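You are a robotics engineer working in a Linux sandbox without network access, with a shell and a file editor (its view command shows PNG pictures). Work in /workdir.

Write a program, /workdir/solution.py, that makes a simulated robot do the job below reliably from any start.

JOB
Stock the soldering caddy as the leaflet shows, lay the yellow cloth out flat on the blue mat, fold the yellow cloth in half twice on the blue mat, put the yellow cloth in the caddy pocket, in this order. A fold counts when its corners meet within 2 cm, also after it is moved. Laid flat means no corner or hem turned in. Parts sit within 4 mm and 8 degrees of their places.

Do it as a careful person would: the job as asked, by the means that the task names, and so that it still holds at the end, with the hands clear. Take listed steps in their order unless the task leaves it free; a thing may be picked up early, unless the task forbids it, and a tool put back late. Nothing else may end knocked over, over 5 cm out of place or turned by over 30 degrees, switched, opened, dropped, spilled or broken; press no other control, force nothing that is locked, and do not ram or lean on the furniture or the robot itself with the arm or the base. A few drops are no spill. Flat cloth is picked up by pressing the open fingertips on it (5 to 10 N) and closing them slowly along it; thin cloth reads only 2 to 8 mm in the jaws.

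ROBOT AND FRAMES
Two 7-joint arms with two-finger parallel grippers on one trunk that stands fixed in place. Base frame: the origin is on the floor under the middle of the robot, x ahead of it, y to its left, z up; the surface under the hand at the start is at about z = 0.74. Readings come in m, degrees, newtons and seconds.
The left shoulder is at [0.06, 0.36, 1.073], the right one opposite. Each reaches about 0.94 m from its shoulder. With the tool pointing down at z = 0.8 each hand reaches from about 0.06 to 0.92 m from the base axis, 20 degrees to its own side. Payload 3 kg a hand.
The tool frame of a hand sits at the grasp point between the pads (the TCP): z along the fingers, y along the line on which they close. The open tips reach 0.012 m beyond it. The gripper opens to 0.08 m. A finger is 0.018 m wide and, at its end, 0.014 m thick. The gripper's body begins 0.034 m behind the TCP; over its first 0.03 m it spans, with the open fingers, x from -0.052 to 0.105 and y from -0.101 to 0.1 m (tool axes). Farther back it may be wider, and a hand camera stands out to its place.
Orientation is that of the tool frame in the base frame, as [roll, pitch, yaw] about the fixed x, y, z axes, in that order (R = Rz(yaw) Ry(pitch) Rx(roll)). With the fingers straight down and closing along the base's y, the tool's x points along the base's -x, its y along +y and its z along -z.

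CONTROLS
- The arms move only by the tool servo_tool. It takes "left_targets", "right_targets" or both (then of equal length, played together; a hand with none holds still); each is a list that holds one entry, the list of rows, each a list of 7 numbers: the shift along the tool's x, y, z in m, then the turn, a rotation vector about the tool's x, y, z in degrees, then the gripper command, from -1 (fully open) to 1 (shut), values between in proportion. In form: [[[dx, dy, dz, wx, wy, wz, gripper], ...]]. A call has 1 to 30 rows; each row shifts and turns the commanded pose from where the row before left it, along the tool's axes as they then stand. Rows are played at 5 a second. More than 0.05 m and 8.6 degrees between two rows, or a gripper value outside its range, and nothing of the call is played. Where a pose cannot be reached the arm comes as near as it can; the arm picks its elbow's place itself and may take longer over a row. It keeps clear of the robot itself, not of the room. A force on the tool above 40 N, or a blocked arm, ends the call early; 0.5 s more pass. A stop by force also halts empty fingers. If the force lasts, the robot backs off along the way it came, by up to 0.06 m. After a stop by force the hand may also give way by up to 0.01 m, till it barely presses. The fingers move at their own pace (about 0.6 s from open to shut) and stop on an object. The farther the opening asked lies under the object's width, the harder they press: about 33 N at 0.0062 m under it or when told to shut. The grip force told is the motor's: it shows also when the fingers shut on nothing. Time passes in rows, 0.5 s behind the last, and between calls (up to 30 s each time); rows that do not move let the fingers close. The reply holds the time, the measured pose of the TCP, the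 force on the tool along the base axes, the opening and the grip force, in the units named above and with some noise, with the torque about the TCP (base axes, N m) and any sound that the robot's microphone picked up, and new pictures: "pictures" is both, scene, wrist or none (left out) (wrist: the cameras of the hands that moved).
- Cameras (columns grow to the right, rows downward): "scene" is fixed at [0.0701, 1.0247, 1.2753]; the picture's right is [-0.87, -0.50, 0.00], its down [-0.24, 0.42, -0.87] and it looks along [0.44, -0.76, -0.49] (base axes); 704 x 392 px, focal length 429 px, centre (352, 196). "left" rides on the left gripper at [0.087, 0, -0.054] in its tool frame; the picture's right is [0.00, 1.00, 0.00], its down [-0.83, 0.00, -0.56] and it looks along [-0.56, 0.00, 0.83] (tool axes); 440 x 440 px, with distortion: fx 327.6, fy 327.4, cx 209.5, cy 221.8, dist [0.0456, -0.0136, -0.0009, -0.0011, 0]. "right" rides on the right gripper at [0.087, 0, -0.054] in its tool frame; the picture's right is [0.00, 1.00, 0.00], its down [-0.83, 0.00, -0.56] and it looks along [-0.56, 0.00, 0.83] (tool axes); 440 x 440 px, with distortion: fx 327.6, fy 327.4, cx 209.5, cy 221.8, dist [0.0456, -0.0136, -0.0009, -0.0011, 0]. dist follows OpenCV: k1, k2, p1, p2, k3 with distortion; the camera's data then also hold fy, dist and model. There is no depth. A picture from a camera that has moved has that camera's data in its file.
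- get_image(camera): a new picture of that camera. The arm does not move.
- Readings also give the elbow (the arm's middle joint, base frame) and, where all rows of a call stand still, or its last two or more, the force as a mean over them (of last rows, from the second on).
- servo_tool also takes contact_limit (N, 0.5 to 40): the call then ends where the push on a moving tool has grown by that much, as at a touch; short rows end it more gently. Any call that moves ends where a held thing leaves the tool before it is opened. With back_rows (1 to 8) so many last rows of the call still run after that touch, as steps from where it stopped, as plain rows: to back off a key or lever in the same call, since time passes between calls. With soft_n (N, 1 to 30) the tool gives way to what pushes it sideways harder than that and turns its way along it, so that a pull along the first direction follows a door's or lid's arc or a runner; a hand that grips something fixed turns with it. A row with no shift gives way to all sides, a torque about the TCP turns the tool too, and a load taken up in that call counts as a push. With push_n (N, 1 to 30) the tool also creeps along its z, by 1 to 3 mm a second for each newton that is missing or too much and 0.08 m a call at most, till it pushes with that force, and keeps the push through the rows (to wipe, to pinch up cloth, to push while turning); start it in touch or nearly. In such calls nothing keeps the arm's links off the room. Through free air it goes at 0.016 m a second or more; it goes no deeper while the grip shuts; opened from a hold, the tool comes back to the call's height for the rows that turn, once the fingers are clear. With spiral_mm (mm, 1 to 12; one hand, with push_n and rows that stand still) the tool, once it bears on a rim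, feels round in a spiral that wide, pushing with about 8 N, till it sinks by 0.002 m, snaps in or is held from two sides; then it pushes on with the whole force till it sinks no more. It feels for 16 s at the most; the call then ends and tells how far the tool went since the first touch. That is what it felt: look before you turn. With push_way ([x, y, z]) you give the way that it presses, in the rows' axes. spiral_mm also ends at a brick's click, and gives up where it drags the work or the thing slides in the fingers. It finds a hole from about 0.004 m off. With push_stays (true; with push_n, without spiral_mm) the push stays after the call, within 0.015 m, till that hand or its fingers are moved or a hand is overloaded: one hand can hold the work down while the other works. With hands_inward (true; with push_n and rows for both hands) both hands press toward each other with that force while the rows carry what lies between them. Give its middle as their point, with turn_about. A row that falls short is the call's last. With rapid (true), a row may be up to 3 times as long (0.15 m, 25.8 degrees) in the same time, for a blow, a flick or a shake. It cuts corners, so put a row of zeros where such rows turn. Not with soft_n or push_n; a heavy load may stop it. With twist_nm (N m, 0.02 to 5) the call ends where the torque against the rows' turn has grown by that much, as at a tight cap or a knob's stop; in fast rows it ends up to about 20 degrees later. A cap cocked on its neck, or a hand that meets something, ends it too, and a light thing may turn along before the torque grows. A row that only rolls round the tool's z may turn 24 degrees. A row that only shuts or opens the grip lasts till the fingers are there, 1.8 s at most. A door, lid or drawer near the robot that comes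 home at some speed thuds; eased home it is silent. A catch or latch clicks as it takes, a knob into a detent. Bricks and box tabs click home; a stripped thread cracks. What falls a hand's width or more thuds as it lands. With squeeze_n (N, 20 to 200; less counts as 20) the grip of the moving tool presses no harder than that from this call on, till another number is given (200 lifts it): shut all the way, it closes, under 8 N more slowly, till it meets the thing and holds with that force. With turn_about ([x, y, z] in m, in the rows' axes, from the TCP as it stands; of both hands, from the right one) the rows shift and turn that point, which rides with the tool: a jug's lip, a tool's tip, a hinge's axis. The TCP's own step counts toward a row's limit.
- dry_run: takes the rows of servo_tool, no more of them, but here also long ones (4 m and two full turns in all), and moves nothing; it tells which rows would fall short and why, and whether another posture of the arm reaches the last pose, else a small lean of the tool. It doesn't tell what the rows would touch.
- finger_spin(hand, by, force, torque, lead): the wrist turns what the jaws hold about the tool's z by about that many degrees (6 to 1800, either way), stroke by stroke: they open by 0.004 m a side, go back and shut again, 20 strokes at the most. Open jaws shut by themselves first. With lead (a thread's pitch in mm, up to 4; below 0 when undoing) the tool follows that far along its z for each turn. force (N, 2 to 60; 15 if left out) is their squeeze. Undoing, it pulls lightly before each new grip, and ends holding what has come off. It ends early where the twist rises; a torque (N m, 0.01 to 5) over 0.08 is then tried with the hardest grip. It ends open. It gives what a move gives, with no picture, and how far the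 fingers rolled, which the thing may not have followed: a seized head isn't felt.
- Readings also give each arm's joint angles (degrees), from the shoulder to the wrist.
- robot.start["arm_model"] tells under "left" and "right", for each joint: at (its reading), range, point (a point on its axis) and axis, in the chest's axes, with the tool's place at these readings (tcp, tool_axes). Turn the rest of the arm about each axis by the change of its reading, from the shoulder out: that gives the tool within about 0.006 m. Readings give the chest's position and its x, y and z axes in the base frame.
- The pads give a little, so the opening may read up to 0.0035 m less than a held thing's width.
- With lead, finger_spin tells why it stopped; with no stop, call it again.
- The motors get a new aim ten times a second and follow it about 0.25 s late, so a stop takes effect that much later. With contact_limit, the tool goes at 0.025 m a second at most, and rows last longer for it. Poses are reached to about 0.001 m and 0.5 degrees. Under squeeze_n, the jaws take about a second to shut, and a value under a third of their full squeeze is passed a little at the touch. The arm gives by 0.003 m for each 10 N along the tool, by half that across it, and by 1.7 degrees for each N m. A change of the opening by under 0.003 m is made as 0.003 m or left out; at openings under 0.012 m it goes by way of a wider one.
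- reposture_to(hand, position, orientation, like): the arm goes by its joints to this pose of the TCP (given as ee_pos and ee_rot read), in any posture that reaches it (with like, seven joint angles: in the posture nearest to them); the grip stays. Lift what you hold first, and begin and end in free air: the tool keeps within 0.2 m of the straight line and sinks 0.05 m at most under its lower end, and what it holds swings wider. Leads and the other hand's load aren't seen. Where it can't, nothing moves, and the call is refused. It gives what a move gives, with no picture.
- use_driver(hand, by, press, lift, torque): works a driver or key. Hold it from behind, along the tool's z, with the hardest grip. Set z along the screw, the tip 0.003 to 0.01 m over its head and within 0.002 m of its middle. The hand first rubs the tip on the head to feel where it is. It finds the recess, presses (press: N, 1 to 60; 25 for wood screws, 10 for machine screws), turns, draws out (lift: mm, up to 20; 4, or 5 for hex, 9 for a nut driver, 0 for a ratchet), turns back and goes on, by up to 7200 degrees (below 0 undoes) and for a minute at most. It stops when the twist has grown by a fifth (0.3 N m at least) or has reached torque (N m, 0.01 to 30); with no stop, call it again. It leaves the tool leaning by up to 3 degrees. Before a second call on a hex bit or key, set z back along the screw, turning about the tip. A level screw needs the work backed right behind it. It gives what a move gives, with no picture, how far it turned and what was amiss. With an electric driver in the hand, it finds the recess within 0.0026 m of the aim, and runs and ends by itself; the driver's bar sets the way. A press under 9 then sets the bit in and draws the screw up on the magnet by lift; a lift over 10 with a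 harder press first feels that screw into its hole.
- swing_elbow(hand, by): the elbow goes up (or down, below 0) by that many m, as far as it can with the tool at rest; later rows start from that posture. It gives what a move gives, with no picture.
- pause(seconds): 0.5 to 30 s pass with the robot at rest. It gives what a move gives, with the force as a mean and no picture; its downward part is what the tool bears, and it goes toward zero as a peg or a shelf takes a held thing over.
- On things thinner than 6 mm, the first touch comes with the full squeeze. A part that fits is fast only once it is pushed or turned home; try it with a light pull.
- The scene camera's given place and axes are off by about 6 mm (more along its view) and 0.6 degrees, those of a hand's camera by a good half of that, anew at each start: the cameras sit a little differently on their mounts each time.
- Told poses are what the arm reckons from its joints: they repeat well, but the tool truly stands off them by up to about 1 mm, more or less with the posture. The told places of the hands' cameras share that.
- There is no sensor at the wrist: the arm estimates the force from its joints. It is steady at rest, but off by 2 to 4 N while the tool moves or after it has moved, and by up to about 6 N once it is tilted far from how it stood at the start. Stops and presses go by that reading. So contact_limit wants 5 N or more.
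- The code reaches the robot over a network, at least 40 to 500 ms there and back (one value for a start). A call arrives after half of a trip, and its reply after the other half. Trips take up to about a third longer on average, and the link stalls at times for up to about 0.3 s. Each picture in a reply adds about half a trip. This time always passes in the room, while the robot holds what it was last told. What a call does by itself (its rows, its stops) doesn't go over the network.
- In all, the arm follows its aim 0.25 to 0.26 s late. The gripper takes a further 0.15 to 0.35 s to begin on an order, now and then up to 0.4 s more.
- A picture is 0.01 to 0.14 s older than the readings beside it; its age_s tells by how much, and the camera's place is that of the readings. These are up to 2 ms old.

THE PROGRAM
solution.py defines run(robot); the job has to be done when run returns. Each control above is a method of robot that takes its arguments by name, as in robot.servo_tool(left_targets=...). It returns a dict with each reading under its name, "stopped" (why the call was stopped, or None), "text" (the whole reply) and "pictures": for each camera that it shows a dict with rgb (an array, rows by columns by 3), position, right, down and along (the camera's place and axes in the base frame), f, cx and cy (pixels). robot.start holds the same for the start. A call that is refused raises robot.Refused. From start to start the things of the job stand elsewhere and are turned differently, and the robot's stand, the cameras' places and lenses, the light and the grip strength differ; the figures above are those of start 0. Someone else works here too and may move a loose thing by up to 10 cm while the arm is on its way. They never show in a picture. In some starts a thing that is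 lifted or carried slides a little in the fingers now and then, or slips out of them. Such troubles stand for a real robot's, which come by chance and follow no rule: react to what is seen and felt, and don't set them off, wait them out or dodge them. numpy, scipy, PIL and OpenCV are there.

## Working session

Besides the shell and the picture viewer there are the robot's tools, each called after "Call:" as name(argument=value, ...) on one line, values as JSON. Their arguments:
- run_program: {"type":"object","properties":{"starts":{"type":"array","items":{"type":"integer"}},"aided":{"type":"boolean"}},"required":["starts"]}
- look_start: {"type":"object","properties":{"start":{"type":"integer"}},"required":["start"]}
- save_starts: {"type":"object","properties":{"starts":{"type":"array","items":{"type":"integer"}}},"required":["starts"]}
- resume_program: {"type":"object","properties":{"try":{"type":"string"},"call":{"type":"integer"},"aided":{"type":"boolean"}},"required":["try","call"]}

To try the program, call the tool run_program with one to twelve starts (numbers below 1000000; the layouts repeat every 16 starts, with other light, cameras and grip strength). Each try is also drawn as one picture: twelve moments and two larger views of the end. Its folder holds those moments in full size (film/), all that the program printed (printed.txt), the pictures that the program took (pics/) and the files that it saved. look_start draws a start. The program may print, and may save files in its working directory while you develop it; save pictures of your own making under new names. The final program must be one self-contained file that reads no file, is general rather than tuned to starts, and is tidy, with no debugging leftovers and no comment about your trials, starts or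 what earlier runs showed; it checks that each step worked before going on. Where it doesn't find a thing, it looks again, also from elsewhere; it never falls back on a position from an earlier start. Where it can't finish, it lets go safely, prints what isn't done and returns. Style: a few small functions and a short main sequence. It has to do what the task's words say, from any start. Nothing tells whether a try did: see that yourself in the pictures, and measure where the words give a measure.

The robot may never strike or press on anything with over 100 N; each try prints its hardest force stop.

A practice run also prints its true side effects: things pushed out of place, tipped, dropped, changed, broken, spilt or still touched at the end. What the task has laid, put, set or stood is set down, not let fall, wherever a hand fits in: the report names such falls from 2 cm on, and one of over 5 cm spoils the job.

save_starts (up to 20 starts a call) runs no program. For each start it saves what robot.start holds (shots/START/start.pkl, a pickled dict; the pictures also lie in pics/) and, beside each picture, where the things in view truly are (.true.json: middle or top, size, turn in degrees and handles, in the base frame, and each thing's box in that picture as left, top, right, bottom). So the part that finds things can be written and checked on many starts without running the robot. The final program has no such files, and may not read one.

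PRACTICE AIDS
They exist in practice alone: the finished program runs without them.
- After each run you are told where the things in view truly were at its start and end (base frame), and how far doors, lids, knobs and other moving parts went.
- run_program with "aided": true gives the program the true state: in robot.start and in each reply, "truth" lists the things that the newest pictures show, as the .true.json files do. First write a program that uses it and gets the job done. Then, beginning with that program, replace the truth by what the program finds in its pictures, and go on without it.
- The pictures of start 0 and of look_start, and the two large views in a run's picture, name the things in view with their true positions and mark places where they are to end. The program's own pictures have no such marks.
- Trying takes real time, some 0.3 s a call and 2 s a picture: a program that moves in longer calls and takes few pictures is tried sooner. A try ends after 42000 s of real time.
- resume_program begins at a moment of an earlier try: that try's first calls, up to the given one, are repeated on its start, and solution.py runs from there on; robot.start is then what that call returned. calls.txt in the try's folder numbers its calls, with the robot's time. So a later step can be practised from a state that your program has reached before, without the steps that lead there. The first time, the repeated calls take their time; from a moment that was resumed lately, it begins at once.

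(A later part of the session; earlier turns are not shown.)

```bash
cd /workdir && cat src/a_core.py src/b_view.py exp/dbg.py
```

```text
import itertools

import cv2
import numpy as np
from scipy import ndimage
from scipy.optimize import least_squares
from scipy.spatial import ConvexHull
from scipy.spatial.transform import Rotation

HANDS = ("left", "right")
SHOULDER = {"left": np.array([0.06, 0.36, 1.073]), "right": np.array([0.06, -0.36, 1.073])}
LENS = np.array([0.087, 0.0, -0.054])
UP = np.array([0.0, 0.0, 1.0])
DOWN = np.diag([-1.0, 1.0, -1.0])
MAT = 0.74


# ---------------------------------------------------------------- geometry

def unit(v):
    return np.asarray(v, float) / max(np.linalg.norm(v), 1e-12)


def norm(v):
    return np.linalg.norm(v, axis=-1)


def turn(axis, degrees):
    return Rotation.from_rotvec(unit(axis) * degrees, degrees=True).as_matrix()


def heading(v):
    return np.degrees(np.arctan2(v[1], v[0]))


def toward(degrees):
    return np.array([np.cos(np.radians(degrees)), np.sin(np.radians(degrees))])


def across(v):
    """The level vector a quarter turn to the left of v."""
    return np.array([-v[1], v[0]])


def nearest(angle, to, period=360):
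    return to + (angle - to + period / 2) % period - period / 2


def above(xy, height):
    return np.array([xy[0], xy[1], MAT + height])


def compose(a, b):
    """A pose given in the axes of another; a pose is a place and axes."""
    return a[0] + a[1] @ b[0], a[1] @ b[1]


def inverse(pose):
    return -pose[0] @ pose[1], pose[1].T


def shifted(pose, x):
    return pose[0] + x[:3], Rotation.from_rotvec(x[3:]).as_matrix() @ pose[1]


def placed(points, pose):
    return pose[0] + points @ pose[1].T


def raised(pose, by):
    return pose[0] + UP * by, pose[1]


def angle_between(R, S):
    return np.degrees(Rotation.from_matrix(S.T @ R).magnitude())


def tool(yaw=0.0, pitch=0.0):
    """Fingers down and turned by yaw; a pitch above 0 swings the tips to the camera's side."""
    return turn(UP, yaw) @ turn([0, 1, 0], pitch) @ DOWN


def leaned(R, way, degrees):
    """R with the fingertips swung toward a level direction."""
    return turn([way[1], -way[0], 0], degrees) @ R


def easy_yaw(hand, p):
    """The yaw at which the last wrist joint is in the middle of its range."""
    return heading(p[:2] - SHOULDER[hand][:2]) + (-45 if hand == "left" else 45)


def reach_left(hand, p, R=DOWN):
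    """How far inside the arm's reach a pose lies (below 0: outside)."""
    wrist = p - 0.21 * R[:, 2] - SHOULDER[hand]
    return min(0.718 - np.hypot(norm(wrist[:2]) - 0.088, wrist[2]), norm(wrist[:2]) - 0.305)


def in_reach(hand, p, R):
    """The pose, leaned as little as the arm needs to get there."""
    out = unit(p[:2] - SHOULDER[hand][:2])
    tries = (leaned(R, out, lean) for lean in sorted(range(-30, 42, 2), key=abs))
    return p, next((S for S in tries if reach_left(hand, p, S) > 0.004), R)


def tip_depth(R, opening):
    """How far the fingertips reach below the TCP."""
    return abs(R[2]) @ [0.009, opening / 2 + 0.014, 0.012]


def box(low, high):
    return np.array(list(itertools.product(*zip(low, high))), float)


def fingers(opening):
    """The corners of both fingers in the tool's axes."""
    side = [(0, 0.012), (0.014, 0.012), (0.027, -0.016), (0.027, -0.034), (0, -0.034)]
    return np.array([[(x, s * (opening / 2 + y), z) for y, z in side for x in (-0.01, 0.01)] for s in (1, -1)])


PALM = [box((-0.023, -0.102, -0.045), (0.023, 0.102, -0.034)), box((-0.03, -0.102, -0.11), (0.03, 0.102, -0.045)),
        box((-0.052, -0.017, -0.088), (0, 0.017, -0.046)), box((0, -0.016, -0.085), (0.116, 0.016, -0.048)),
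        box((-0.05, -0.05, -0.26), (0.05, 0.05, -0.1))]


def arm_balls(hand, p, R):
    """Balls (middles, radii) that cover the forearm and the hand when the elbow is up."""
    shoulder, z = SHOULDER[hand], R[:, 2]
    top = p - 0.21 * z
    wrist = top - 0.088 * unit(top - shoulder - (top - shoulder) @ z * z)
    way, far = unit(wrist - shoulder), norm(wrist - shoulder)
    part = (far ** 2 + 0.327 ** 2 - 0.393 ** 2) / (2 * far)
    elbow = shoulder + part * way + np.sqrt(max(0.327 ** 2 - part ** 2, 0)) * unit(UP - way[2] * way)
    body = p + np.array([[0, 0, -0.15], [0, 0.07, -0.07], [0, -0.07, -0.07], [-0.02, 0, -0.07], [0.095, 0, -0.067]]) @ R.T
    return np.r_[np.linspace(elbow, wrist, 7), [top], body], np.array([0.06] * 8 + [0.05, 0.032, 0.032, 0.032, 0.022])


def arms_apart(left, right):
    """The clearance between the arms at two poses."""
    (a, r), (b, s) = arm_balls("left", *left), arm_balls("right", *right)
    return (norm(a[:, None] - b) - r[:, None] - s).min()


# ---------------------------------------------------------------- moving

def split(hand, p, R):
    """A pose as place, lean and yaw, in which straight paths stay clear of the wrist's limits."""
    axis = np.cross(-UP, R[:, 2])
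    lean = unit(axis) * np.degrees(np.arctan2(norm(axis), -R[2, 2]))
    flat = Rotation.from_rotvec(-lean, degrees=True).as_matrix() @ R @ DOWN
    return np.r_[p, lean[:2], nearest(heading(flat[:, 0]), easy_yaw(hand, p))]


def join(a):
    return a[:3], Rotation.from_rotvec([a[3], a[4], 0], degrees=True).as_matrix() @ tool(a[5])


class Rig:
    """The robot, moved by poses in the base frame."""

    def __init__(self, robot):
        self.robot, self.now = robot, robot.start
        self.opening = {hand: min(self.width(hand), 0.08) for hand in HANDS}
        self.mount = {hand: np.zeros(6) for hand in HANDS}

    def pose(self, hand):
        angles = self.now[hand + "_ee_rot"]
        return np.array(self.now[hand + "_ee_pos"]), Rotation.from_euler("xyz", angles, degrees=True).as_matrix()

    def width(self, hand):
        return self.now[hand + "_grip_width"]

    def view(self, hand):
        reply = self.robot.get_image(camera=hand)
        note_truth(reply)  #DEV
        p, R = self.pose(hand)
        return View(reply["pictures"][hand], self.mount[hand], p + fingers(self.width(hand)) @ R.T)

    def rows(self, hand, track):
        (p, R), rows = self.pose(hand), []
        for q, S, opening in track:
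            spin = Rotation.from_matrix(R.T @ S).as_rotvec(degrees=True)
            rows.append([float(v) for v in (*R.T @ (q - p), *spin, np.clip(1 - opening / 0.04, -1, 1))])
            p, R = q, S
        return [rows]

    def play(self, tracks, **options):
        """Plays one (place, axes, opening) per row and hand; tells why it was stopped, if it was."""
        rows = {hand + "_targets": self.rows(hand, track) for hand, track in tracks.items()}
        self.now = self.robot.servo_tool(**rows, **options)
        self.opening.update({hand: track[-1][2] for hand, track in tracks.items()})
        note_truth(self.now)  #DEV
        if self.now["stopped"]: log("  STOP", self.now["t"], self.now["stopped"][:150])  #DEV
        return self.now["stopped"]

    def tracks(self, ways, speed):
        """Rows through each hand's goals (place, axes or None[, opening]), the hands keeping step."""
        at = {h: np.r_[split(h, *self.pose(h)), self.opening[h]] for h in ways}
        tracks = {h: [] for h in ways}
        for goals in zip(*ways.values()):
            to = {h: np.r_[np.r_[g[0], at[h][3:6]] if g[1] is None else split(h, *g[:2]), g[2] if g[2:] else at[h][6]]
                  for h, g in zip(ways, goals)}
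            steps = max(max(norm((to[h] - at[h])[:3]) * 5 / speed, norm((to[h] - at[h])[3:6]) / 7, 1) for h in ways)
            for s, h in itertools.product(np.linspace(0, 1, int(np.ceil(steps)) + 1)[1:], ways):
                a = at[h] + s * (to[h] - at[h])
                tracks[h].append((*join(a), a[6]))
            at = to
        return tracks

    def move(self, ways, speed=0.2, **options):
        """Moves through the goals; tells why it was stopped, if it was."""
        ways = {hand: list(goals) for hand, goals in ways.items()}
        tracks = self.tracks(ways, speed)
        while any(tracks.values()):
            if self.play({h: track[:30] for h, track in tracks.items()}, **options):
                return self.now["stopped"]
            tracks = {h: track[30:] for h, track in tracks.items()}
            if any(tracks.values()) and not all(self.is_at(h, *tracks[h][0][:2], 0.0499, 8.5) for h in tracks):
                back = self.tracks({h: [track[0]] for h, track in tracks.items()}, speed)
                tracks = {h: back[h] + tracks[h][1:] for h in tracks}
                log("  LAG", self.now["t"], len(back[next(iter(back))]))  #DEV

    def is_at(self, hand, p, R, gap=0.003, degrees=1.5):
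        q, S = self.pose(hand)
        return norm(q - p) < gap and angle_between(R, S) < degrees

    def go(self, ways, speed=0.24):
        """Moves through free air and makes up for what fell short; tells whether the hands got there."""
        ends = {h: [track[-1]] for h, track in self.tracks(ways, speed).items()}
        for attempt in range(3):
            if self.move(ends if attempt else ways, speed):
                return False
            if all(self.is_at(h, *ends[h][0][:2]) for h in ends):
                return True
            log("  SHORT", self.now["t"], {h: np.round(split(h, *self.pose(h)) - split(h, *ends[h][0][:2]), 3).tolist() for h in ends})  #DEV
        return False

    def can_reach(self, ways):
        """Whether the arms get through the goals, each other and their own limits counted."""
        tracks = {h: track[(len(track) - 1) % 4::4] for h, track in self.tracks(ways, 0.24).items()}
        try:
            text = self.robot.dry_run(**{h + "_targets": self.rows(h, track[-30:]) for h, track in tracks.items()})["text"]
        except self.robot.Refused as why:
            log("  REFUSED", why)  #DEV
            return False
        if "every row is in reach" not in text: log("  dry", text[:400].replace("\n", " "))  #DEV
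        return "every row is in reach" in text

    def unwind(self, hand):
        """Brings an elbow that has swung aside back up; the hand must be in free air."""
        angles, (p, R) = self.now[hand + "_joint angles"], self.pose(hand)
        if abs(angles[2]) < 25 and abs(angles[4]) < 25:
            return
        side, out = 1 if hand == "right" else -1, heading(p[:2] - SHOULDER[hand][:2])
        like = [side * out, 0, 0, 120, 0, 60, side * (out - split(hand, p, R)[5])]
        try:
            self.now = self.robot.reposture_to(hand=hand, position=self.now[hand + "_ee_pos"], orientation=self.now[hand + "_ee_rot"],
                                               like=[float(a) for a in like])
            log("  unwind", hand, angles, self.now[hand + "_joint angles"])  #DEV
        except self.robot.Refused as why:
            log("  unwind refused", why)  #DEV
            pass

    def lift(self, hands, height):
        """Takes the hands straight up to at least this height over the mat."""
        self.move({h: [(np.maximum(self.pose(h)[0], [-9, -9, MAT + height]), None)] for h in hands})


# ---------------------------------------------------------------- seeing

class View:
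    """A hand camera's picture; mount corrects the camera's told place (shift and turn, in its own axes)."""

    def __init__(self, shot, mount, fingers=()):
        self.shot, self.fingers = shot, fingers
        self.rgb = cv2.GaussianBlur(shot["rgb"].astype(np.float32), (0, 0), 0.6)
        self.K = np.array([[shot["f"], 0, shot["cx"]], [0, shot.get("fy", shot["f"]), shot["cy"]], [0, 0, 1]])
        self.dist = np.array(shot.get("dist", np.zeros(5)), float)
        self.aim(mount)

    def aim(self, mount):
        told = np.c_[self.shot["right"], self.shot["down"], self.shot["along"]]
        self.R = (Rotation.from_matrix(told) * Rotation.from_rotvec(mount[3:])).as_matrix()
        self.at = self.shot["position"] + told @ mount[:3]

    def pixels(self, points):
        c = (points - self.at) @ self.R
        x, y = (np.clip(c[..., i] / np.maximum(c[..., 2], 1e-6), -1.5, 1.5) for i in (0, 1))
        k1, k2, p1, p2, _ = self.dist
        r2 = x * x + y * y
        gain = 1 + r2 * (k1 + k2 * r2)
        u = x * gain + 2 * p1 * x * y + p2 * (r2 + 2 * x * x)
        v = y * gain + p1 * (r2 + 2 * y * y) + 2 * p2 * x * y
        return np.stack([u * self.K[0, 0] + self.K[0, 2], v * self.K[1, 1] + self.K[1, 2]], -1)

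    def on_level(self, pixels, z):
        flat = cv2.undistortPoints(np.array(pixels, float).reshape(-1, 1, 2), self.K, self.dist)[:, 0]
        rays = np.c_[flat, np.ones(len(flat))] @ self.R.T
        return self.at + rays * ((z - self.at[2]) / rays[:, 2:])

    def scale(self, point):
        """Pixels a metre at a point."""
        return self.K[0, 0] / max((point - self.at) @ self.R[:, 2], 0.05)

    def covered_by(self, solids, wider=0):
        """The pixels behind convex solids, each given by its corners."""
        mask = np.zeros(self.rgb.shape[:2], np.uint8)
        for corners in solids:
            cv2.fillConvexPoly(mask, cv2.convexHull(np.int32(self.pixels(corners) * 16)), 1, shift=4)
        return cv2.dilate(mask, np.ones((2 * wider + 1,) * 2)) > 0


def camera_at(place, yaw=0.0, pitch=34.0):
    """The tool pose that puts the hand's camera at a place; at the usual pitch it looks straight down."""
    R = tool(yaw, pitch)
    return place - R @ LENS, R


def sample(image, pixels, outside=0.0):
    """An image's values at an array of pixels."""
    image, places = np.float32(image), np.float32(pixels).reshape(-1, pixels.shape[-2], 2)
    values = cv2.remap(image, places, None, cv2.INTER_LINEAR, borderValue=(outside,) * 3)
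    return values.reshape(pixels.shape[:-1] + image.shape[2:])


def blurred(mask, sigma):
    return cv2.GaussianBlur(np.float32(mask), (0, 0), sigma)


def yellow(view):
    r, g, b = view.rgb.transpose(2, 0, 1)
    return (np.minimum(r, g) - b > 0.35 * r + 4) & (g > 0.62 * r) & (r > 0.9 * g)


def blue(view):
    r, g, b = view.rgb.transpose(2, 0, 1)
    return (b > 1.15 * r + 3) & (g > r)


def outline(view, solids):
    """Points round the silhouette of convex solids, with their outward normals in the picture."""
    points, normals = [], []
    for corners in solids:
        pixels = view.pixels(corners)
        hull = cv2.convexHull(np.float32(pixels), returnPoints=False)[:, 0]
        hull = np.r_[hull, hull[0]]
        sides = np.diff(pixels[hull], axis=0)
        along = np.r_[0, np.cumsum(norm(sides))]
        steps = np.linspace(0, along[-1], int(min(along[-1] / 3, 90)) + 3)[1:-1]
        points.append(np.stack([np.interp(steps, along, c) for c in corners[hull].T], 1))
        sides = sides[np.searchsorted(along, steps) - 1]
        normals.append(sides[:, ::-1] * [1, -1] / norm(sides)[:, None])
    points, normals = np.vstack(points), np.vstack(normals)
    outer = sample(view.covered_by(solids), view.pixels(points) + 2 * normals) < 0.5
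    return points[outer], normals[outer]


def edges(view, inside, solids, reach):
    """Where the picture has the solids' outline: its points, their true pixels, the normals and weights."""
    points, normals = outline(view, solids)
    if not len(points):
        return points, normals, normals, np.zeros(0)
    steps, start = np.arange(-reach - 2, reach + 2.1, 0.5), view.pixels(points)
    lines = start[:, None] + normals[:, None] * steps[:, None]
    rgb, inside, steps = sample(view.rgb, lines), sample(inside, lines, np.nan), steps[4:-4]
    gate = np.nan_to_num(np.clip(inside[:, :-8] - inside[:, 8:], 0, 1))
    sharp = norm(rgb[:, 5:-3] - rgb[:, 3:-5]) * gate
    best = steps[np.argmax(sharp * np.exp(-(steps / reach) ** 2 / 2), 1)]
    peak = (sharp * (abs(steps - best[:, None]) < 1.6)) ** 3 + 1e-9
    shifts = peak @ steps / peak.sum(1)
    return points, start + normals * shifts[:, None], normals, np.clip(peak.max(1) ** (1 / 3) / 15 - 0.15, 0, 1)


def misfit(view, points, pixels, normals, weights):
    return ((view.pixels(points) - pixels) * normals).sum(1) * weights


def best_fit(misfits, x, reach):
    """The numbers (in units of how far they may be off) that leave the least misfit, stray edges aside."""
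    soft = max(reach / 5, 0.4)
    return least_squares(lambda x: np.r_[np.arcsinh(np.concatenate(misfits(x)) / soft) * soft, x], x, max_nfev=8, diff_step=None).x
import time as _time, os as _os
_T0=_time.time()
_LOG=open('log.txt','w')
try: START=int(_os.getcwd().split('start')[-1])
except Exception: START=0
VAR=START//16
TRUTH={}
def log(*a):
    print(*[np.round(x,4).tolist() if isinstance(x,(np.ndarray,np.floating,float)) else x for x in a],file=_LOG,flush=True)
def note_truth(reply):
    for t in reply.get('truth') or []: TRUTH[t['name']]=t
def say(rig, tag, hands=HANDS):
    n=rig.now
    log(tag, 't',n['t'], 'real %.0f'%(_time.time()-_T0), *[f"| {h[0]} {n[h+'_ee_pos']} F {n[h+'_ft_force']} w {n[h+'_grip_width']}" for h in hands])
def cl(tag):
    c=TRUTH.get('yellow cloth')
    if c: log(tag,c['own_corners'],'open',c['lies_open'],'top',c['top_z'],{k:v for k,v in c.items() if k not in ('name','centre','corners','own_corners','lies_open','top_z','box')} or '')
```

```bash
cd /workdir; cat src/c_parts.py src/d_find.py
```

```text
# ---------------------------------------------------------------- the parts and the caddy

BOARD, HOLE_FLOOR, CADDY_TOP = 0.75, 0.754, 0.772


def circle(radius, z):
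    return np.c_[toward(np.arange(0, 360, 10)).T * radius, np.full(36, z)]


class Part:
    """A part with its hole and colours. Its own axes have z toward its top and a box's wide side along x.

    A round part is given by (height, radius) pairs from its foot up, a box by its size, a lid by its height, all in mm.
    """

    def __init__(self, name, hole, colours, profile=None, size=None, lid=0):
        self.name, self.hole, self.colours, self.is_box = name, np.array(hole) / 1000, colours, profile is None
        self.size = np.array(size or [2 * profile[0][1]] * 2 + [profile[-1][0]]) / 1000
        self.pose, self.seated, self.lid, half = None, False, lid / 1000, self.size / 2
        if self.is_box:
            self.solids, self.shoulder = [box(-half, half)], half[2]
        else:
            rims = [circle(r / 1000, z / 1000 - half[2]) for z, r in profile]
            self.solids, self.shoulder = [np.r_[a, b] for a, b in zip(rims, rims[1:]) if b[0, 2] > a[0, 2]], rims[1][0, 2]

    def at(self, pose=None):
        p, R = pose or self.pose
        return [p + corners @ R.T for corners in self.solids]

    def depth(self, R):
        """How far the part reaches below its middle."""
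        return -(np.vstack(self.solids) @ R[2]).min()

    def tilt(self):
        return np.degrees(np.arccos(np.clip(self.pose[1][2, 2], -1, 1)))


def leaflet_parts():
    """The parts in the order of the leaflet's steps; colours are multiples of the board's grey."""
    return [
        Part("swab box", (78, -31), [(1.64, 1.09, 1.2), (0.61, 0.31, 0.4)], size=(42, 24, 76)),
        Part("cleaner bottle", (78, 31), [(2.44, 2.26, 2.1), (1.39, 1.31, 1.0)], [(0, 20), (74.5, 20), (79, 11), (92, 11)]),
        Part("flux bottle", (26, -31), [(1.25, 0.66, 0.07), (1.27, 0.86, 0.46)], [(0, 14), (54, 14), (58, 8), (66, 8), (66, 4), (81, 1)]),
        Part("solder tube", (26, 31), [(0.1, 0.42, 0.95), (0.41, 0.65, 1.22)], [(0, 10), (78, 10)], lid=8),
        Part("braid box", (-22, -31), [(0.25, 0.18, 0.23), (0.05, 0.02, 0.03)], size=(48, 18, 52)),
        Part("mask bottle", (-22, 31), [(0.49, 0.17, 0.74), (0.88, 0.58, 1.09)], [(0, 12), (48, 12), (52, 7), (60, 7), (60, 3.5), (72, 1)]),
        Part("tinner pot", (-74, 31), [(1.1, 0.2, 0.1), (1.73, 0.71, 0.66)], [(0, 22.5), (35, 22.5)], lid=8),
        Part("paste jar", (-74, -31), [(0.15, 0.84, 0.34), (0.58, 0.9, 0.6)], [(0, 17), (44, 17)], lid=10),
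    ]


BACKGROUNDS = [(0.63, 0.79, 0.8), (0.52, 0.66, 0.64), (0.5, 0.83, 0.94), (0.23, 0.49, 0.62), (0.08, 0.19, 0.26), (0.65, 0.71, 0.42), (1.7, 1.36, 0.2)]


def hole_rim(part, wider):
    """The outline of a part's hole, or of the ring round it, in the caddy's axes."""
    x, y = part.size[1::-1] / 2 + 0.001 + wider
    return np.r_[part.hole, 0] + (box((-x, -y, 0), (x, y, 0))[::2] if part.is_box else circle(x, 0))


def dark_rims(parts):
    """The outlines of the dark patches on the caddy's top; the first two rings are too pale to count."""
    return [hole_rim(part, 0.003 * (i > 1)) for i, part in enumerate(parts)]


def find_caddy(view, parts):
    """The caddy's pose, roughly, from the pattern of its holes; None if it isn't in the picture."""
    step, best = 0.003, (0.45, None)
    centre = view.on_level([view.K[:2, 2]], CADDY_TOP)[0]
    grid = centre + np.mgrid[-0.3:0.3:step, -0.3:0.3:step, 0:1][..., 0].transpose(1, 2, 0)
    top = sample(view.rgb.min(2), view.pixels(grid))
    for yaw in range(-180, 180, 5):
        R, pattern = turn(UP, yaw), np.full((85, 85), 0.5, np.float32)
        for rim, shade in zip([box((-0.106, -0.065, 0), (0.106, 0.065, 0))] + dark_rims(parts), [1.0] + [0.0] * 8):
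            cv2.fillConvexPoly(pattern, cv2.convexHull(np.int32(((rim @ R.T)[:, 1::-1] / step + 42) * 16)), shade, shift=4)
        _, score, _, (column, row) = cv2.minMaxLoc(cv2.matchTemplate(top, pattern, cv2.TM_CCOEFF_NORMED))
        if score > best[0]:
            best = score, (grid[row + 42, column + 42], R)
    log("  caddy", best[0])  #DEV
    return best[1]


def fit_caddy(views, parts, caddy, mount, freedom, reaches):
    """The caddy's pose and the camera's mount that bring the rings of the empty holes into line with the pictures."""
    rims = [rim for rim, part in zip(dark_rims(parts), parts) if not part.seated]
    solids = [solid for part in parts if part.pose for solid in part.at()]
    darks = [np.where(v.covered_by([*v.fingers, *solids], 4), np.nan, -v.rgb.min(2) / 100) for v in views]
    x = np.zeros(12)

    def misfits(x):
        p, R = shifted(caddy, (x * freedom)[:6])
        for view in views:
            view.aim(mount + (x * freedom)[6:])
        return [misfit(v, p + (points - now[0]) @ now[1] @ R.T, *rest) * v.scale(p) / 2000 for v, (points, *rest) in zip(views, marks)]

    for reach in reaches:
        now = shifted(caddy, (x * freedom)[:6])
        marks = [edges(v, dark, [now[0] + rim @ now[1].T for rim in rims], reach) for v, dark in zip(views, darks)]
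        x = best_fit(misfits, x, reach)
        misfits(x)
    fit_caddy.last = marks, misfits(x)  #DEV
    return shifted(caddy, (x * freedom)[:6]), mount + (x * freedom)[6:]
# ---------------------------------------------------------------- finding the parts

def tints(rgb):
    r, g, b = np.moveaxis(np.float32(rgb), -1, 0)
    total = r + g + b + 0.6
    return np.stack([(r - b) / total, 0.6 * (2 * g - r - b) / total, 0.13 * np.log(total)], -1)


def classify(view, parts, grey):
    """Notes for each pixel the name of the part whose colour it has."""
    names, colours = zip(*[(part.name, c) for part in parts for c in part.colours], *[("", c) for c in BACKGROUNDS])
    known = tints(colours)
    nearest_colour = np.argmax(tints(view.rgb / grey) @ known.T - (known ** 2).sum(1) / 2, -1)
    nearest_colour[np.median(view.rgb, 2) > 243] = names.index("cleaner bottle")
    view.masks = {name: np.isin(nearest_colour, [i for i, n in enumerate(names) if n == name]) for name in set(names)}
    return view


def likeness(view, part, others):
    """1 where the picture has the part's colour, 0 where it has not, and nan where something may hide the part."""
    nearer = [o for o in others if o.pose and o is not part and (not part.pose or norm(o.pose[0] - view.at) < norm(part.pose[0] - view.at))]
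    gap = np.ones((int(0.021 * view.scale(part.pose[0] if part.pose else above(view.at, 0))) | 1,) * 2)
    own = cv2.morphologyEx(np.uint8(view.masks[part.name]), cv2.MORPH_CLOSE, gap) > 0
    hidden = view.covered_by(view.fingers, 2) | view.covered_by([s for o in nearer for s in o.at()], 1) & ~own
    return np.where(hidden, np.nan, blurred(own, 0.7))


def likely_places(views, likes, part, around):
    """The few places where the pictures agree on a patch of the part's colour and size."""
    grid = np.mgrid[-0.2:0.3:0.006, -0.3:0.48:0.006, 0.755:0.81:0.017].transpose(1, 2, 3, 0) + [*around[:2], 0]
    votes = 0
    for view, like in zip(views, likes):
        sigma, like = 0.25 * part.size.mean() * view.scale(around), np.nan_to_num(like)
        votes = votes + np.sqrt(sample(np.maximum(blurred(like, sigma) - 0.8 * blurred(like, 2.5 * sigma), 0), view.pixels(grid)))
    votes = votes.max(2)
    peaks = (votes * (votes == ndimage.maximum_filter(votes, 15))).ravel()
    return [grid[:, :, 0].reshape(-1, 3)[i] for i in np.argsort(-peaks)[:4] if peaks[i] > 0.6 * peaks.max()]


def attitudes(part):
    """The ways in which a part can stand or lie."""
    rests = [np.eye(3), turn([1, 0, 0], 90)] + [turn([0, 1, 0], 90)] * part.is_box
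    even = part.is_box or len(part.solids) == 1
    yaws = range(0, 180 if even else 360, 15)
    return [turn(UP, yaw) @ R for i, R in enumerate(rests) for yaw in (yaws if i or part.is_box else [0])]


def match(view, like, solids, middle, shifts):
    """How well the solids, shifted in several ways, fill a patch of their colour and leave none round them."""
    inner = view.covered_by(solids)
    x, y, w, h = cv2.boundingRect(np.uint8(inner))
    if not w:
        return np.zeros(len(shifts))
    inner = np.pad(np.uint8(inner[y:y + h, x:x + w]), 5)
    rim = cv2.dilate(inner, np.ones((11, 11))) - cv2.dilate(inner, np.ones((3, 3)))
    patch = np.pad(like, 45, constant_values=np.nan)[y:y + h + 90, x:x + w + 90]
    scores = cv2.matchTemplate(np.float32(np.nan_to_num(patch - 0.4)), np.float32(inner), cv2.TM_CCORR)
    scores -= 0.6 * cv2.matchTemplate(np.float32(np.nan_to_num(patch)), np.float32(rim), cv2.TM_CCORR)
    return sample(scores, view.pixels(middle + shifts) - view.pixels(middle) + 40) / view.scale(middle) ** 2


def rough_poses(views, likes, part, place):
    """The part's two likeliest poses near a place."""
    shifts, found = np.mgrid[-0.024:0.025:0.003, -0.024:0.025:0.003, 0:0.036:0.005].reshape(3, -1).T, []
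    for R in attitudes(part):
        p = above(place, part.depth(R))
        scores = sum(match(view, like, part.at((p, R)), p, shifts) for view, like in zip(views, likes))
        found.append((scores.max(), (p + shifts[np.argmax(scores)], R)))
    return [pose for _, pose in sorted(found, key=lambda pair: -pair[0])[:2]]


def refine(views, likes, part, pose, freedom, reaches, axes=np.eye(3)):
    """The pose, changed along and about the axes as far as freedom lets it, that fits the part's outline to the pictures."""
    x = np.zeros(6)

    def moved(x):
        return shifted(pose, ((x * freedom).reshape(2, 3) @ axes.T).ravel())

    def misfits(x):
        p, R = moved(x)
        return [misfit(v, p + (points - now[0]) @ now[1] @ R.T, *rest) for v, (points, *rest) in zip(views, marks)]

    for reach in reaches:
        now = moved(x)
        marks = [edges(view, like, part.at(now), reach) for view, like in zip(views, likes)]
        x = best_fit(misfits, x, reach)
    weights = np.concatenate([mark[3] for mark in marks])
    return moved(x), (weights * np.exp(-(np.concatenate(misfits(x)) / (weights + 1e-6)) ** 2)).sum() / max(len(weights), 1)


def at_rest(part, pose):
    """The nearest pose in which the part has a face or its side level on the mat, the board or the caddy."""
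    p, R = pose
    axis = R[:, np.argmax(abs(R[2]))] if part.is_box else R[:, 2] if abs(R[2, 2]) > 0.7 else unit(UP - R[2, 2] * R[:, 2])
    swing = np.cross(axis * np.sign(axis[2]), UP)
    R = turn(swing, np.degrees(np.arcsin(norm(swing)))) @ R
    level = min((MAT, BOARD, CADDY_TOP), key=lambda z: abs(z + part.depth(R) - p[2]))
    return np.r_[p[:2], level + part.depth(R)], R


ANY_WAY = np.array([0.02, 0.02, 0.02, 0.4, 0.4, 0.4])
ON_THE_LEVEL = np.array([0.02, 0.02, 0, 0, 0, 0.4])


def settle(views, likes, part, pose):
    """The best fit near a rough pose: level, unless the pictures clearly show the part tilted."""
    free = refine(views, likes, part, pose, ANY_WAY, (8, 6, 4, 3, 2))
    level = refine(views, likes, part, at_rest(part, pose), ON_THE_LEVEL, (6, 3, 2))
    return max((free[0], free[1] - 0.08), level, refine(views, likes, part, at_rest(part, free[0]), ON_THE_LEVEL, (3, 2)), key=lambda fit: fit[1])


def locate(views, part, others, caddy):
    """Finds a part's pose in several pictures, on the caddy only if it is nowhere else."""
    part.pose, body = None, caddy[0] + box((-0.122, -0.285, -0.022), (0.122, 0.082, 0)) @ caddy[1].T
    likes = [likeness(view, part, others) for view in views]
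    for searched in ([np.where(v.covered_by([body]), np.nan, like) for v, like in zip(views, likes)], likes):
        fits = [settle(views, likes, part, pose) for place in likely_places(views, searched, part, caddy[0])
                for pose in rough_poses(views, searched, part, place)]
        pose, support = max(fits, key=lambda fit: fit[1], default=(None, 0))
        locate.fits = fits  #DEV
        if support > 0.35:
            part.pose = pose
            find_top(views if part.is_box else [], part)
            part.pose, support = settle(views, likes, part, part.pose)
            break
    return support


def top_mark(view, part, pose):
    """How clearly a picture shows a box's label or a lid's seam where this pose has it."""
    eye, (wide, deep, tall) = (view.at - pose[0]) @ pose[1], part.size
    if part.is_box:
        spots = np.array([[(x * wide, np.sign(eye[1]) * deep / 2, z * tall) for x in np.linspace(-0.35, 0.35, 15)] for z in (0.2, 0.27, -0.2, -0.27)])
        shades = sample(view.rgb[..., 1], view.pixels(placed(spots, pose)), np.nan).mean(1) + 20
        return np.nan_to_num(np.log(shades[:2].sum() / shades[2:].sum())) * max(abs(unit(eye)[1]) - 0.2, 0)
    spots = np.array([circle(wide / 2, tall / 2 - part.lid + z) for z in np.arange(-0.0025, 0.0026, 0.0005)])
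    facing = spots[0, :, :2] @ unit(eye[:2]) > wide / 3
    shades = sample(view.rgb.max(2), view.pixels(placed(spots[:, facing], pose)), np.nan) + 1
    return np.nan_to_num(np.median((shades[:-4] + shades[4:]) / 2 / shades[2:-2] - 1, 1)).max()


def find_top(views, part):
    """Turns the pose of a box or can end for end, as its label or lid tells; in doubt it is taken to be upright."""
    turns = (0, 180, 90, 270)[:4 if part.is_box and part.size[2] < 1.2 * part.size[0] else 2]
    if part.is_box or part.lid:
        poses = [(part.pose[0], part.pose[1] @ turn([0, 1, 0], a)) for a in turns]
        marks = [sum(top_mark(view, part, pose) for view in views) + 0.02 * pose[1][2, 2] for pose in poses]
        log("  top", part.name, np.array(marks))  #DEV
        part.pose = poses[np.argmax(marks)]
```

```bash
cd /workdir && cat src/d_bench.py src/d_stock.py; cat t_find.py; cat off.py
```

```text
# ---------------------------------------------------------------- the bench

CELL = 0.002
LEVELS = MAT + 0.0001 + np.r_[np.arange(0, 0.11, 0.002), np.arange(0.11, 0.28, 0.01)]
FIXTURES = [box((-0.135, -0.285, -0.032), (0.135, 0.215, -0.022)), box((-0.122, -0.285, -0.03), (0.122, 0.082, -0.012)),
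            box((-0.106, -0.271, -0.02), (0.106, 0.065, 0))]


class Bench:
    """Where the caddy and the parts are, and where the mat has been seen to be free."""

    def __init__(self, caddy, parts, views):
        self.caddy, self.parts = caddy, parts
        board = placed(np.mgrid[-0.12:0.12:0.005, 0.085:0.205:0.005, -0.022:-0.021].reshape(3, -1).T, caddy)
        self.grey = np.nanmedian(np.vstack([sample(view.rgb, view.pixels(board), np.nan) for view in views]), 0)
        self.grid = np.mgrid[-0.36:0.46:CELL, -0.4:0.66:CELL, 0:1][..., 0].transpose(1, 2, 0) + above(caddy[0], 0)
        self.free = self.grid[..., 0] < caddy[0][0] + 0.15

    def note(self, view):
        self.free |= sample(blue(view) & ~view.covered_by(view.fingers, 3), view.pixels(self.grid)) > 0.5
        return classify(view, self.parts, self.grey)

    def cells(self, points):
        return (points[..., :2] - self.grid[0, 0, :2]) / CELL

    def footprint(self, corners):
        mask = np.zeros(self.free.shape, np.uint8)
        return cv2.fillConvexPoly(mask, cv2.convexHull(np.int32(self.cells(corners)[:, ::-1] * 16)), 1, shift=4) > 0

    def heights(self, parts):
        """The height of everything on the bench; what is not known behind the board is taken to rise like the leaflet."""
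        solids = [solid for part in parts if part.pose for solid in part.at()]
        for solid in solids:
            self.free |= cv2.dilate(np.uint8(self.footprint(solid)), np.ones((7, 7))) > 0
        heights = MAT + np.clip(2.7 * CELL * (cv2.distanceTransform(np.uint8(~self.free), cv2.DIST_L2, 5) - 1), 0, 0.265)
        for solid in [placed(corners, self.caddy) for corners in FIXTURES] + solids:
            faces, under = ConvexHull(solid).equations, self.footprint(solid)
            faces = faces[faces[:, 2] > 0.05]
            heights[under] = np.maximum(heights[under], ((self.grid[under][:, :2] @ faces[:, :2].T + faces[:, 3]) / -faces[:, 2]).min(1))
        return heights

    def seat(self, part, yaw):
        return compose(self.caddy, (np.r_[part.hole, HOLE_FLOOR - CADDY_TOP + part.size[2] / 2], turn(UP, yaw)))


def skin(solids, step):
    """Points all over the faces of convex solids."""
    weights = np.array([(a, b, 40 - a - b) for a in range(41) for b in range(41 - a)]) / 40
    points = np.vstack([weights @ corners[face] for corners in solids for face in ConvexHull(corners).simplices])
    return points[np.unique(np.round(points / step), axis=0, return_index=True)[1]]


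PALM_SKIN, FINGER_SKIN = skin(PALM, 0.008), skin(fingers(1e-6)[:1], 0.003)


class Terrain:
    """The room that the bench leaves to a hand that comes straight down."""

    def __init__(self, bench, parts):
        self.bench, heights = bench, bench.heights(parts)
        self.gaps = np.array([0 * heights] + [cv2.distanceTransform(np.uint8(heights < z), cv2.DIST_L2, 5) * CELL for z in LEVELS], np.float32)

    def room(self, points):
        """The level distance from each point to anything that is as high."""
        i, j = np.clip(np.int32(self.bench.cells(points) + 0.5), 0, np.array(self.gaps.shape[1:]) - 1).T
        return self.gaps[np.searchsorted(LEVELS, points[:, 2]), i, j] - CELL / 2

    def room_for_hand(self, pose, opening):
        finger = FINGER_SKIN + [0, opening / 2, 0]
        return min(self.room(placed(np.r_[finger, finger * [1, -1, 1]], raised(pose, -0.001))).min(),
                   self.room(placed(PALM_SKIN, raised(pose, -0.003))).min() - 0.005)
# ---------------------------------------------------------------- stocking: looking

def look_around(rig, caddy, yaws=(70, -50, -170)):
    """Pictures of the board and the mat round it from three sides."""
    rig.lift(["left"], 0.19)
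    middle, views = placed(np.array([0, 0.16, 0]), caddy)[:2], []
    for yaw in sorted(yaws, key=lambda yaw: abs(yaw - 120 * np.sign(split("left", *rig.pose("left"))[5] + 50) + 50)):
        rig.go({"left": [(*camera_at(above(middle - toward(yaw) * 0.15, 0.4), yaw, 13), 0.08)]})
        views.append(rig.view("left"))
    return views


def meet_bench(rig):
    """Finds the caddy, uses its holes to set the left camera's mount right, and finds the parts."""
    parts = leaflet_parts()
    rig.lift(HANDS, 0.3)
    rig.go({"right": [(np.array([0.45, -0.42, 1.05]), tool(0), 0.08)]})
    for place in ((0.4, 0.25, 1.17), (0.4, 0.05, 1.17), (0.4, 0.5, 1.17), (0.48, 0.25, 1.12), (0.3, 0.25, 1.2)):
        rig.go({"left": [(*camera_at(np.array(place), 0, 18), 0.08)]})
        views = [rig.view("left")]
        caddy = find_caddy(views[0], parts)
        if caddy:
            break
    else:
        raise Unfinished("the caddy was not found")
    for yaw in (70, -50, -170):
        rig.go({"left": [(above(caddy[0], 0.17), tool(yaw))]})
        views.append(rig.view("left"))
    views += look_around(rig, caddy)
    freedom = np.array([0.01, 0.01, 0.0002, 0, 0, 0.05, 0.004, 0.004, 0.004, 0.007, 0.007, 0.007])
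    caddy, rig.mount["left"] = fit_caddy(views[1:], parts, caddy, np.zeros(6), freedom, (14, 8, 4, 2, 2))
    log("caddy", caddy[0], heading(caddy[1][:, 0]), rig.mount["left"])  #DEV
    views[0].aim(rig.mount["left"])
    bench = Bench(caddy, parts, views[-3:])
    survey(bench, [bench.note(view) for view in views][-3:])
    return bench


def shows(view, part, others):
    """The share of the part's upper body that has its colour in a picture; nan if it can't be seen there."""
    spots = np.array([(x, y, part.shoulder - z) for x in (-0.004, 0.004) for y in (-0.004, 0.004) for z in (0.002, 0.008)])
    return np.mean(sample(likeness(view, part, others), view.pixels(placed(spots, part.pose)), np.nan))


def survey(bench, views):
    """Checks the seated parts and finds the others."""
    for part in bench.parts:
        part.seated = part.seated and sum(shows(view, part, bench.parts) < 0.4 for view in views) < 2
    for part in (part for part in bench.parts if not part.seated):
        part.pose = None
    for part in (part for part in bench.parts if not part.seated):
        support = locate(views, part, bench.parts, bench.caddy)
        part.seated = bool(part.pose) and norm(part.pose[0] - bench.seat(part, 0)[0]) < 0.005 and part.tilt() < 8
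        tell(part, "survey %.2f" % support)  #DEV


def look_again(rig, bench, part, earlier=()):
    """Takes a close look at a part; tells whether it and its neighbours are still where they were."""
    view, before = bench.note(rig.view("left")), part.pose
    views = [view, *earlier]
    freedom = ANY_WAY if earlier else ON_THE_LEVEL
    part.pose, support = refine(views, [likeness(v, part, bench.parts) for v in views], part, before, freedom, (10, 5, 3, 2))
    if not part.is_box:
        find_top([view], part)
    gone = [other.name for other in bench.parts if other.pose and not other.seated and shows(view, other, bench.parts) < 0.2]
    tell(part, "again %.2f moved %s gone %s" % (support, np.round((part.pose[0] - before[0]) * 1000, 1), gone))  #DEV
    return support > 0.25 and not gone


# ---------------------------------------------------------------- stocking: planning

SLACK_IN, SLACK_OUT = 0.012, 0.006
CRUISE = 0.195


def ease(terrain, pose, opening):
    """How comfortably the left hand comes down to a pose; below 0 it can't."""
    p, R = pose
    lean, reach = np.degrees(np.arccos(min(-R[2, 2], 1))), min(reach_left("left", q, R) for q in (p, above(p, CRUISE)))
    wrist = 150 - abs(split("left", p, R)[5] - easy_yaw("left", p - 0.21 * R[:, 2]))
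    room = terrain.room_for_hand(pose, opening) if lean < 62 and reach > 0 and wrist > 0 else 0
    if room < 0.0015:
        return -9
    return 1 + 150 * min(room, 0.007) + 8 * min(reach, 0.03) + min(wrist, 50) / 200 - lean / 90


def grips_on(part):
    """The tool poses that hold a part, each with the width held and a worth; a round part is gripped level."""
    p, R = part.pose
    if not part.is_box and part.tilt() > 2:
        R = R @ turn(UP, heading(R[2]))
    depths = {min(depth, part.shoulder) for depth in (0.001, 0.009, 0.018, 0.03)}
    for spin, pitch, depth in itertools.product(range(0, 360, 90 if part.is_box else 15), range(-135, 136, 15), depths):
        q, S = compose((p, R), (UP * (part.shoulder - depth), tool(spin, pitch)))
        width = part.size[0 if spin % 180 else 1]
        if S[2, 2] < -0.47 and abs(S[2, 1]) < 0.3:
            q[2] = max(q[2], p[2] - part.depth(R) + 0.004 + tip_depth(S, width + SLACK_IN))
            yield (q, S), width, 0.3 * (depth > 0.005) - 5 * depth - abs(S[2, 1])


def free_spots(bench, terrain):
    """Places on the mat beside the board with room round them."""
    spots = placed(np.mgrid[-0.1:0.2:0.02, 0.275:0.43:0.02, -0.018:-0.017].reshape(3, -1).T, bench.caddy)
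    worths = np.minimum(terrain.room(spots), 0.11) - 0.2 * abs(norm(spots[:, :2] - SHOULDER["left"][:2]) - 0.5)
    return [spots[i] for i in np.argsort(-worths)[[0, 6]]]


def goals_for(bench, terrain, part, seat):
    """Where to take a part next, as lists of poses, the best list first: into its hole, upright on the mat, or lying there."""
    if seat and part.tilt() < 2:
        yield [bench.seat(part, yaw) for yaw in ((90, 270) if part.is_box else range(0, 360, 15))]
    for R in (np.eye(3), at_rest(part, part.pose)[1] if 45 < part.tilt() < 135 else turn([1, 0, 0], 90)):
        poses = [(above(spot, part.depth(R)), turn(UP, yaw) @ R) for spot in free_spots(bench, terrain) for yaw in range(0, 360, 30)]
        yield [(p, R) for p, R in poses if R[:2, 2] @ unit(p[:2] - SHOULDER["left"][:2]) > -0.2]


def path_between(start, end):
    """Straight up, across at a safe height, and straight down."""
    return [(above(start[0], max(CRUISE, start[0][2] - MAT)), start[1]), (above(end[0], CRUISE), end[1]), end]


def plan_shift(rig, bench, part, seat):
    """The best grip (in the part's axes), its width and the part's goal; None if the hand can't get at it."""
    here, there = Terrain(bench, bench.parts), Terrain(bench, [other for other in bench.parts if other is not part])
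    picks = [(worth + ease(here, pose, width + SLACK_IN), pose, width) for pose, width, worth in grips_on(part)]
    picks = [(worth, pose, compose(inverse(part.pose), pose), width) for worth, pose, width in sorted(picks, key=lambda pick: -pick[0]) if worth > 0]
    for goals in goals_for(bench, there, part, seat):
        plans = []
        for worth, pose, grip, width in [pick for pick in picks if (goals[0][1] @ pick[2][1])[2, 2] < -0.47][:40]:
            for goal in goals:
                end = compose(goal, grip)
                comfort = ease(there, end, width + SLACK_OUT) - angle_between(pose[1], end[1]) / 900
                plans += [(worth + comfort, pose, end, (grip, width, goal))] * bool(comfort > 0)
        plans.sort(key=lambda plan: -plan[0])
        for worth, pose, end, plan in [plans[i] for i in (0, 1, 3, 7, 15, 30, 60, 120) if i < len(plans)]:
            ways = {"left": path_between(rig.pose("left"), pose) + path_between(pose, end)}
            high = [row[:2] for row in rig.tracks(ways, 0.24)["left"] if row[0][2] > MAT + CRUISE - 0.001]
            if min(there.room_for_hand(row, 0.08) for row in high) > 0.004 and rig.can_reach(ways):
                log("  plan", part.name, "%.2f" % worth, len(picks), len(plans), "pick", split("left", *pose).round(3), "%.4f" % here.room_for_hand(pose, plan[1] + SLACK_IN), "put", split("left", *end).round(3), "%.4f" % there.room_for_hand(end, plan[1] + SLACK_OUT))  #DEV
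                return plan


# ---------------------------------------------------------------- stocking: moving a part

def come_above(rig, pose, opening):
    ways = path_between(rig.pose("left"), pose)[:2]
    arrived = rig.go({"left": [ways[0], (*ways[1], opening)]})
    rig.unwind("left")
    return arrived


def feel_down(rig, pose, last, opening):
    """Goes down to a pose, the last stretch by touch; tells how far above it the hand ended."""
    if not rig.move({"left": [(*raised(pose, last + 0.02), opening), raised(pose, last)]}, 0.12):
        rig.move({"left": [(*pose, opening)]}, 0.05, contact_limit=7)
    return rig.pose("left")[0][2] - pose[0][2]


def release(rig, opening):
    """Opens the fingers a little and goes straight up."""
    pose = rig.pose("left")
    rig.play({"left": [(*pose, opening)] * 3})
    rig.move({"left": [raised(pose, 0.008), raised(pose, 0.03), (above(pose[0], CRUISE), None)]}, 0.15)


def take(rig, bench, part, grip, width):
    """Grips the part; tells whether the hand holds it."""
    pose = compose(part.pose, grip)
    rig.go({"left": [(above(pose[0], CRUISE - 0.03), pose[1], width + SLACK_IN)]})
    top = np.vstack(part.at())[:, 2].max()
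    if feel_down(rig, pose, top + 0.025 - pose[0][2], width + SLACK_IN) < 0.003:
        rig.play({"left": [(*pose, 0)]}, squeeze_n=20 if part.is_box else 200)
        say(rig, "  gripped %.4f" % width, ["left"])  #DEV
        if -0.005 < rig.width("left") - width < 0.002:
            return True
    release(rig, width + SLACK_IN)


def in_hand(rig, bench, part):
    """Looks at the held part, which may have slid; gives the tool's pose in the part's axes."""
    view, tool_pose, before = bench.note(rig.view("left")), rig.pose("left"), part.pose
    freedom = np.array([0.002, 0.001, 0.006, 0.005, 0.06, 0.01])
    pose, support = refine([view], [likeness(view, part, bench.parts)], part, before, freedom, (16, 10, 5, 3, 2), tool_pose[1])
    foot = (placed(-UP * part.size[2] / 2, pose) - placed(-UP * part.size[2] / 2, before))
    log("  in hand %.2f" % support, "foot", foot * 1000, "turn", np.degrees(Rotation.from_matrix(pose[1] @ before[1].T).as_rotvec()) @ tool_pose[1], "w", rig.width("left"))  #DEV
    if support > 0.25 and (norm(foot) > 0.002 or angle_between(pose[1], before[1]) > 2.5):
        part.pose = pose
    return view, compose(inverse(part.pose), tool_pose)


def put(rig, bench, part, grip, width, goal):
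    """Carries the held part to its goal and sets it down there; tells whether that went as planned."""
    into_hole = norm(goal[0] - bench.seat(part, 0)[0]) < 0.001
    end, last = compose(goal, grip), CADDY_TOP - HOLE_FLOOR + 0.005 if into_hole else 0.012
    if not (come_above(rig, end, 0) and rig.go({"left": [raised(end, last + 0.03)]}, 0.15)):
        return False
    part.pose = compose(rig.pose("left"), inverse(grip))
    view, grip = in_hand(rig, bench, part)
    if into_hole:
        freedom = np.r_[0.001, 0.001, np.zeros(10)]
        error = fit_caddy([view], bench.parts, bench.caddy, rig.mount["left"], freedom, (4, 2, 2))[0][0] - bench.caddy[0]
        log("  hole", error * 1000)  #DEV
        goal = goal[0] + error, goal[1]
    end = compose(goal, grip)
    short = feel_down(rig, raised(end, -0.002), last, 0) - 0.002
    say(rig, "  down %.4f" % short, ["left"])  #DEV
    if into_hole and short > 0.004:
        rig.play({"left": [(*rig.pose("left"), 0)] * 5}, push_n=8, spiral_mm=3, push_way=(-end[1][2]).tolist())
        short = rig.pose("left")[0][2] - end[0][2]
        say(rig, "  spiral %.4f %s" % (short, rig.now["text"][-300:]), ["left"])  #DEV
    if into_hole and short > 0.004 and rig.width("left") > width - 0.005:
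        return None
    release(rig, width + (SLACK_OUT if into_hole else SLACK_IN))
    part.pose, part.seated = goal, into_hole
    return abs(short) < 0.006


def shift(rig, bench, part, seat):
    """Takes a part one step on toward its hole, or just out of the way; tells whether all went as planned."""
    if part.tilt() > 2:
        rig.go({"left": path_between(rig.pose("left"), in_reach("left", part.pose[0], tool(easy_yaw("left", part.pose[0]))))[:1]})
    plan = plan_shift(rig, bench, part, seat)
    if not plan:
        return None
    grip, width, goal = plan
    before = part.pose
    if not (come_above(rig, compose(before, grip), 0.08) and look_again(rig, bench, part)):
        return False
    if norm(part.pose[0] - before[0]) > 0.004 or angle_between(part.pose[1], before[1]) > 8:
        return True
    return bool(take(rig, bench, part, grip, width) and put(rig, bench, part, grip, width, goal))


def stock(rig, bench):
    """Seats the parts in the leaflet's order."""
    for attempt in range(40):
        part = next((part for part in bench.parts if not part.seated), None)
        done = part and part.pose and shift(rig, bench, part, True)
        if done is None and part and part.pose:
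            loose = [other for other in bench.parts if other.pose and not other.seated and other is not part]
            shifts = (shift(rig, bench, other, False) for other in sorted(loose, key=lambda other: norm(other.pose[0] - part.pose[0])))
            done = next((result for result in shifts if result is not None), False)
        if not done:
            survey(bench, [bench.note(view) for view in look_around(rig, bench.caddy)])
            if all(part.seated for part in bench.parts):
                return
    raise Unfinished("not in the caddy: " + ", ".join(part.name for part in bench.parts if not part.seated))
from off import *
import time,pickle,sys
np.set_printoptions(precision=1,suppress=True,linewidth=200)
cal=pickle.load(open('v/cal.pkl','rb')); ims=[]; res={}
TN={'mask bottle':'solder mask bottle','tinner pot':'tip tinner pot','paste jar':'solder paste jar'}
def grey_of(V,c):
    g=c[0]+np.mgrid[-.12:.12:.005,.085:.205:.005,-.022:-.021].reshape(3,-1).T@c[1].T
    px=np.vstack([S.sample(v.rgb,v.pixels(g),np.nan) for v in V]); return np.nanmedian(px,0)
def load(run):
    c,m=cal[run]; fs=pics(run,'left')[1:]; V=[wview(f,mount=m) for f in fs]; parts=S.leaflet_parts(); grey=grey_of(V[4:7],c)
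    for v in V: S.classify(v,parts,grey)
    return c,V,parts,json.load(open(run+'/truth.json'))
if __name__=='__main__':
  for run in sorted(cal):
    if len(sys.argv)>1 and run[-3:] not in sys.argv[1:]: continue
    c,V,parts,T=load(run); off=c[0][:2]-np.array(T['caddy board']['centre'][:2])-[0,.035]; t=time.time(); print(run[-3:],end='')
    for part in parts:
        sup=S.locate(V[4:7],part,parts,c); tr=T[TN.get(part.name,part.name)]
        if not part.pose: print(' | NONE %.2f'%sup,end=''); continue
        e=(part.pose[0]-tr['centre']-np.r_[off,0])*1000; tl=min(part.tilt(),180-part.tilt())
        print(f" |{part.name[:4]} {sup:.2f}/{max([0]+[f[1] for f in S.locate.fits if S.norm(f[0][0]-part.pose[0])>.03]):.1f} {S.norm(e):.1f} {tl-tr['tilt']:.0f}",end='')
    print(' %.0fs'%(time.time()-t)); res[run]=[p.pose for p in parts]
    for v in V[4:7]: ims.append(draw(v,[s for p in parts if p.pose for s in p.at()],k=1.4)[::-1,::-1])
  if len(sys.argv)==1: pickle.dump(res,open('v/poses.pkl','wb'))
  grid(ims[:6],3)
# offline helpers: load solution.py as a module, load saved pictures as shots
import json,glob,os,cv2,numpy as np,importlib.util,sys
os.makedirs('/tmp/off',exist_ok=True); _c=os.getcwd(); os.chdir('/tmp/off')
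spec=importlib.util.spec_from_file_location('S','/workdir/solution.py'); S=importlib.util.module_from_spec(spec); spec.loader.exec_module(S); os.chdir(_c)
def shot(f):
    j=json.load(open(f[:-3]+'json')); d={k:(np.array(v) if isinstance(v,list) else v) for k,v in j.items()}
    d['rgb']=np.ascontiguousarray(cv2.imread(f)[:,:,::-1]); return d
def view(f): return S.View(shot(f),np.zeros(6))
def start_truth(s):
    T={}
    for f in glob.glob(f'/workdir/shots/{s%16}/pics/*.true.json'):
        d=json.load(open(f)); d=d if isinstance(d,list) else d.get('things',d)
        for t in d: T[t['name']]=t
    return T
def pics(run,cam='right'): return sorted(glob.glob(run+f'/pics/*{cam}.png'),key=lambda f:int(os.path.basename(f).split('_')[0]))
def grid(ims,cols,out='/workdir/v/m.png'):
    ims=list(ims)
    while len(ims)%cols: ims.append(ims[0]*0)
    cv2.imwrite(out,np.vstack([np.hstack(ims[i:i+cols]) for i in range(0,len(ims),cols)]))
def wview(f,opening=.08,mount=np.zeros(6)):
    s=shot(f); C=np.c_[s['right'],s['down'],s['along']]; T=np.array([[0,1,0],[-.829,0,-.559],[-.559,0,.829]]).T
    R=S.Rotation.from_matrix(C@T.T).as_matrix(); p=s['position']-R@S.LENS
    v=S.View(s,mount,p+S.fingers(opening)@R.T); v.tool=(p,R); return v
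def draw(v,solids,im=None,k=2,col=(0,255,255)):
    if im is None: im=cv2.resize(v.shot['rgb'][:,:,::-1],None,fx=k,fy=k,interpolation=cv2.INTER_CUBIC)
    for c in solids: cv2.polylines(im,[cv2.convexHull(np.int32(((v.pixels(c)+.5)*k-.5)*16))],True,col,1,cv2.LINE_AA,shift=4)
    return im
```

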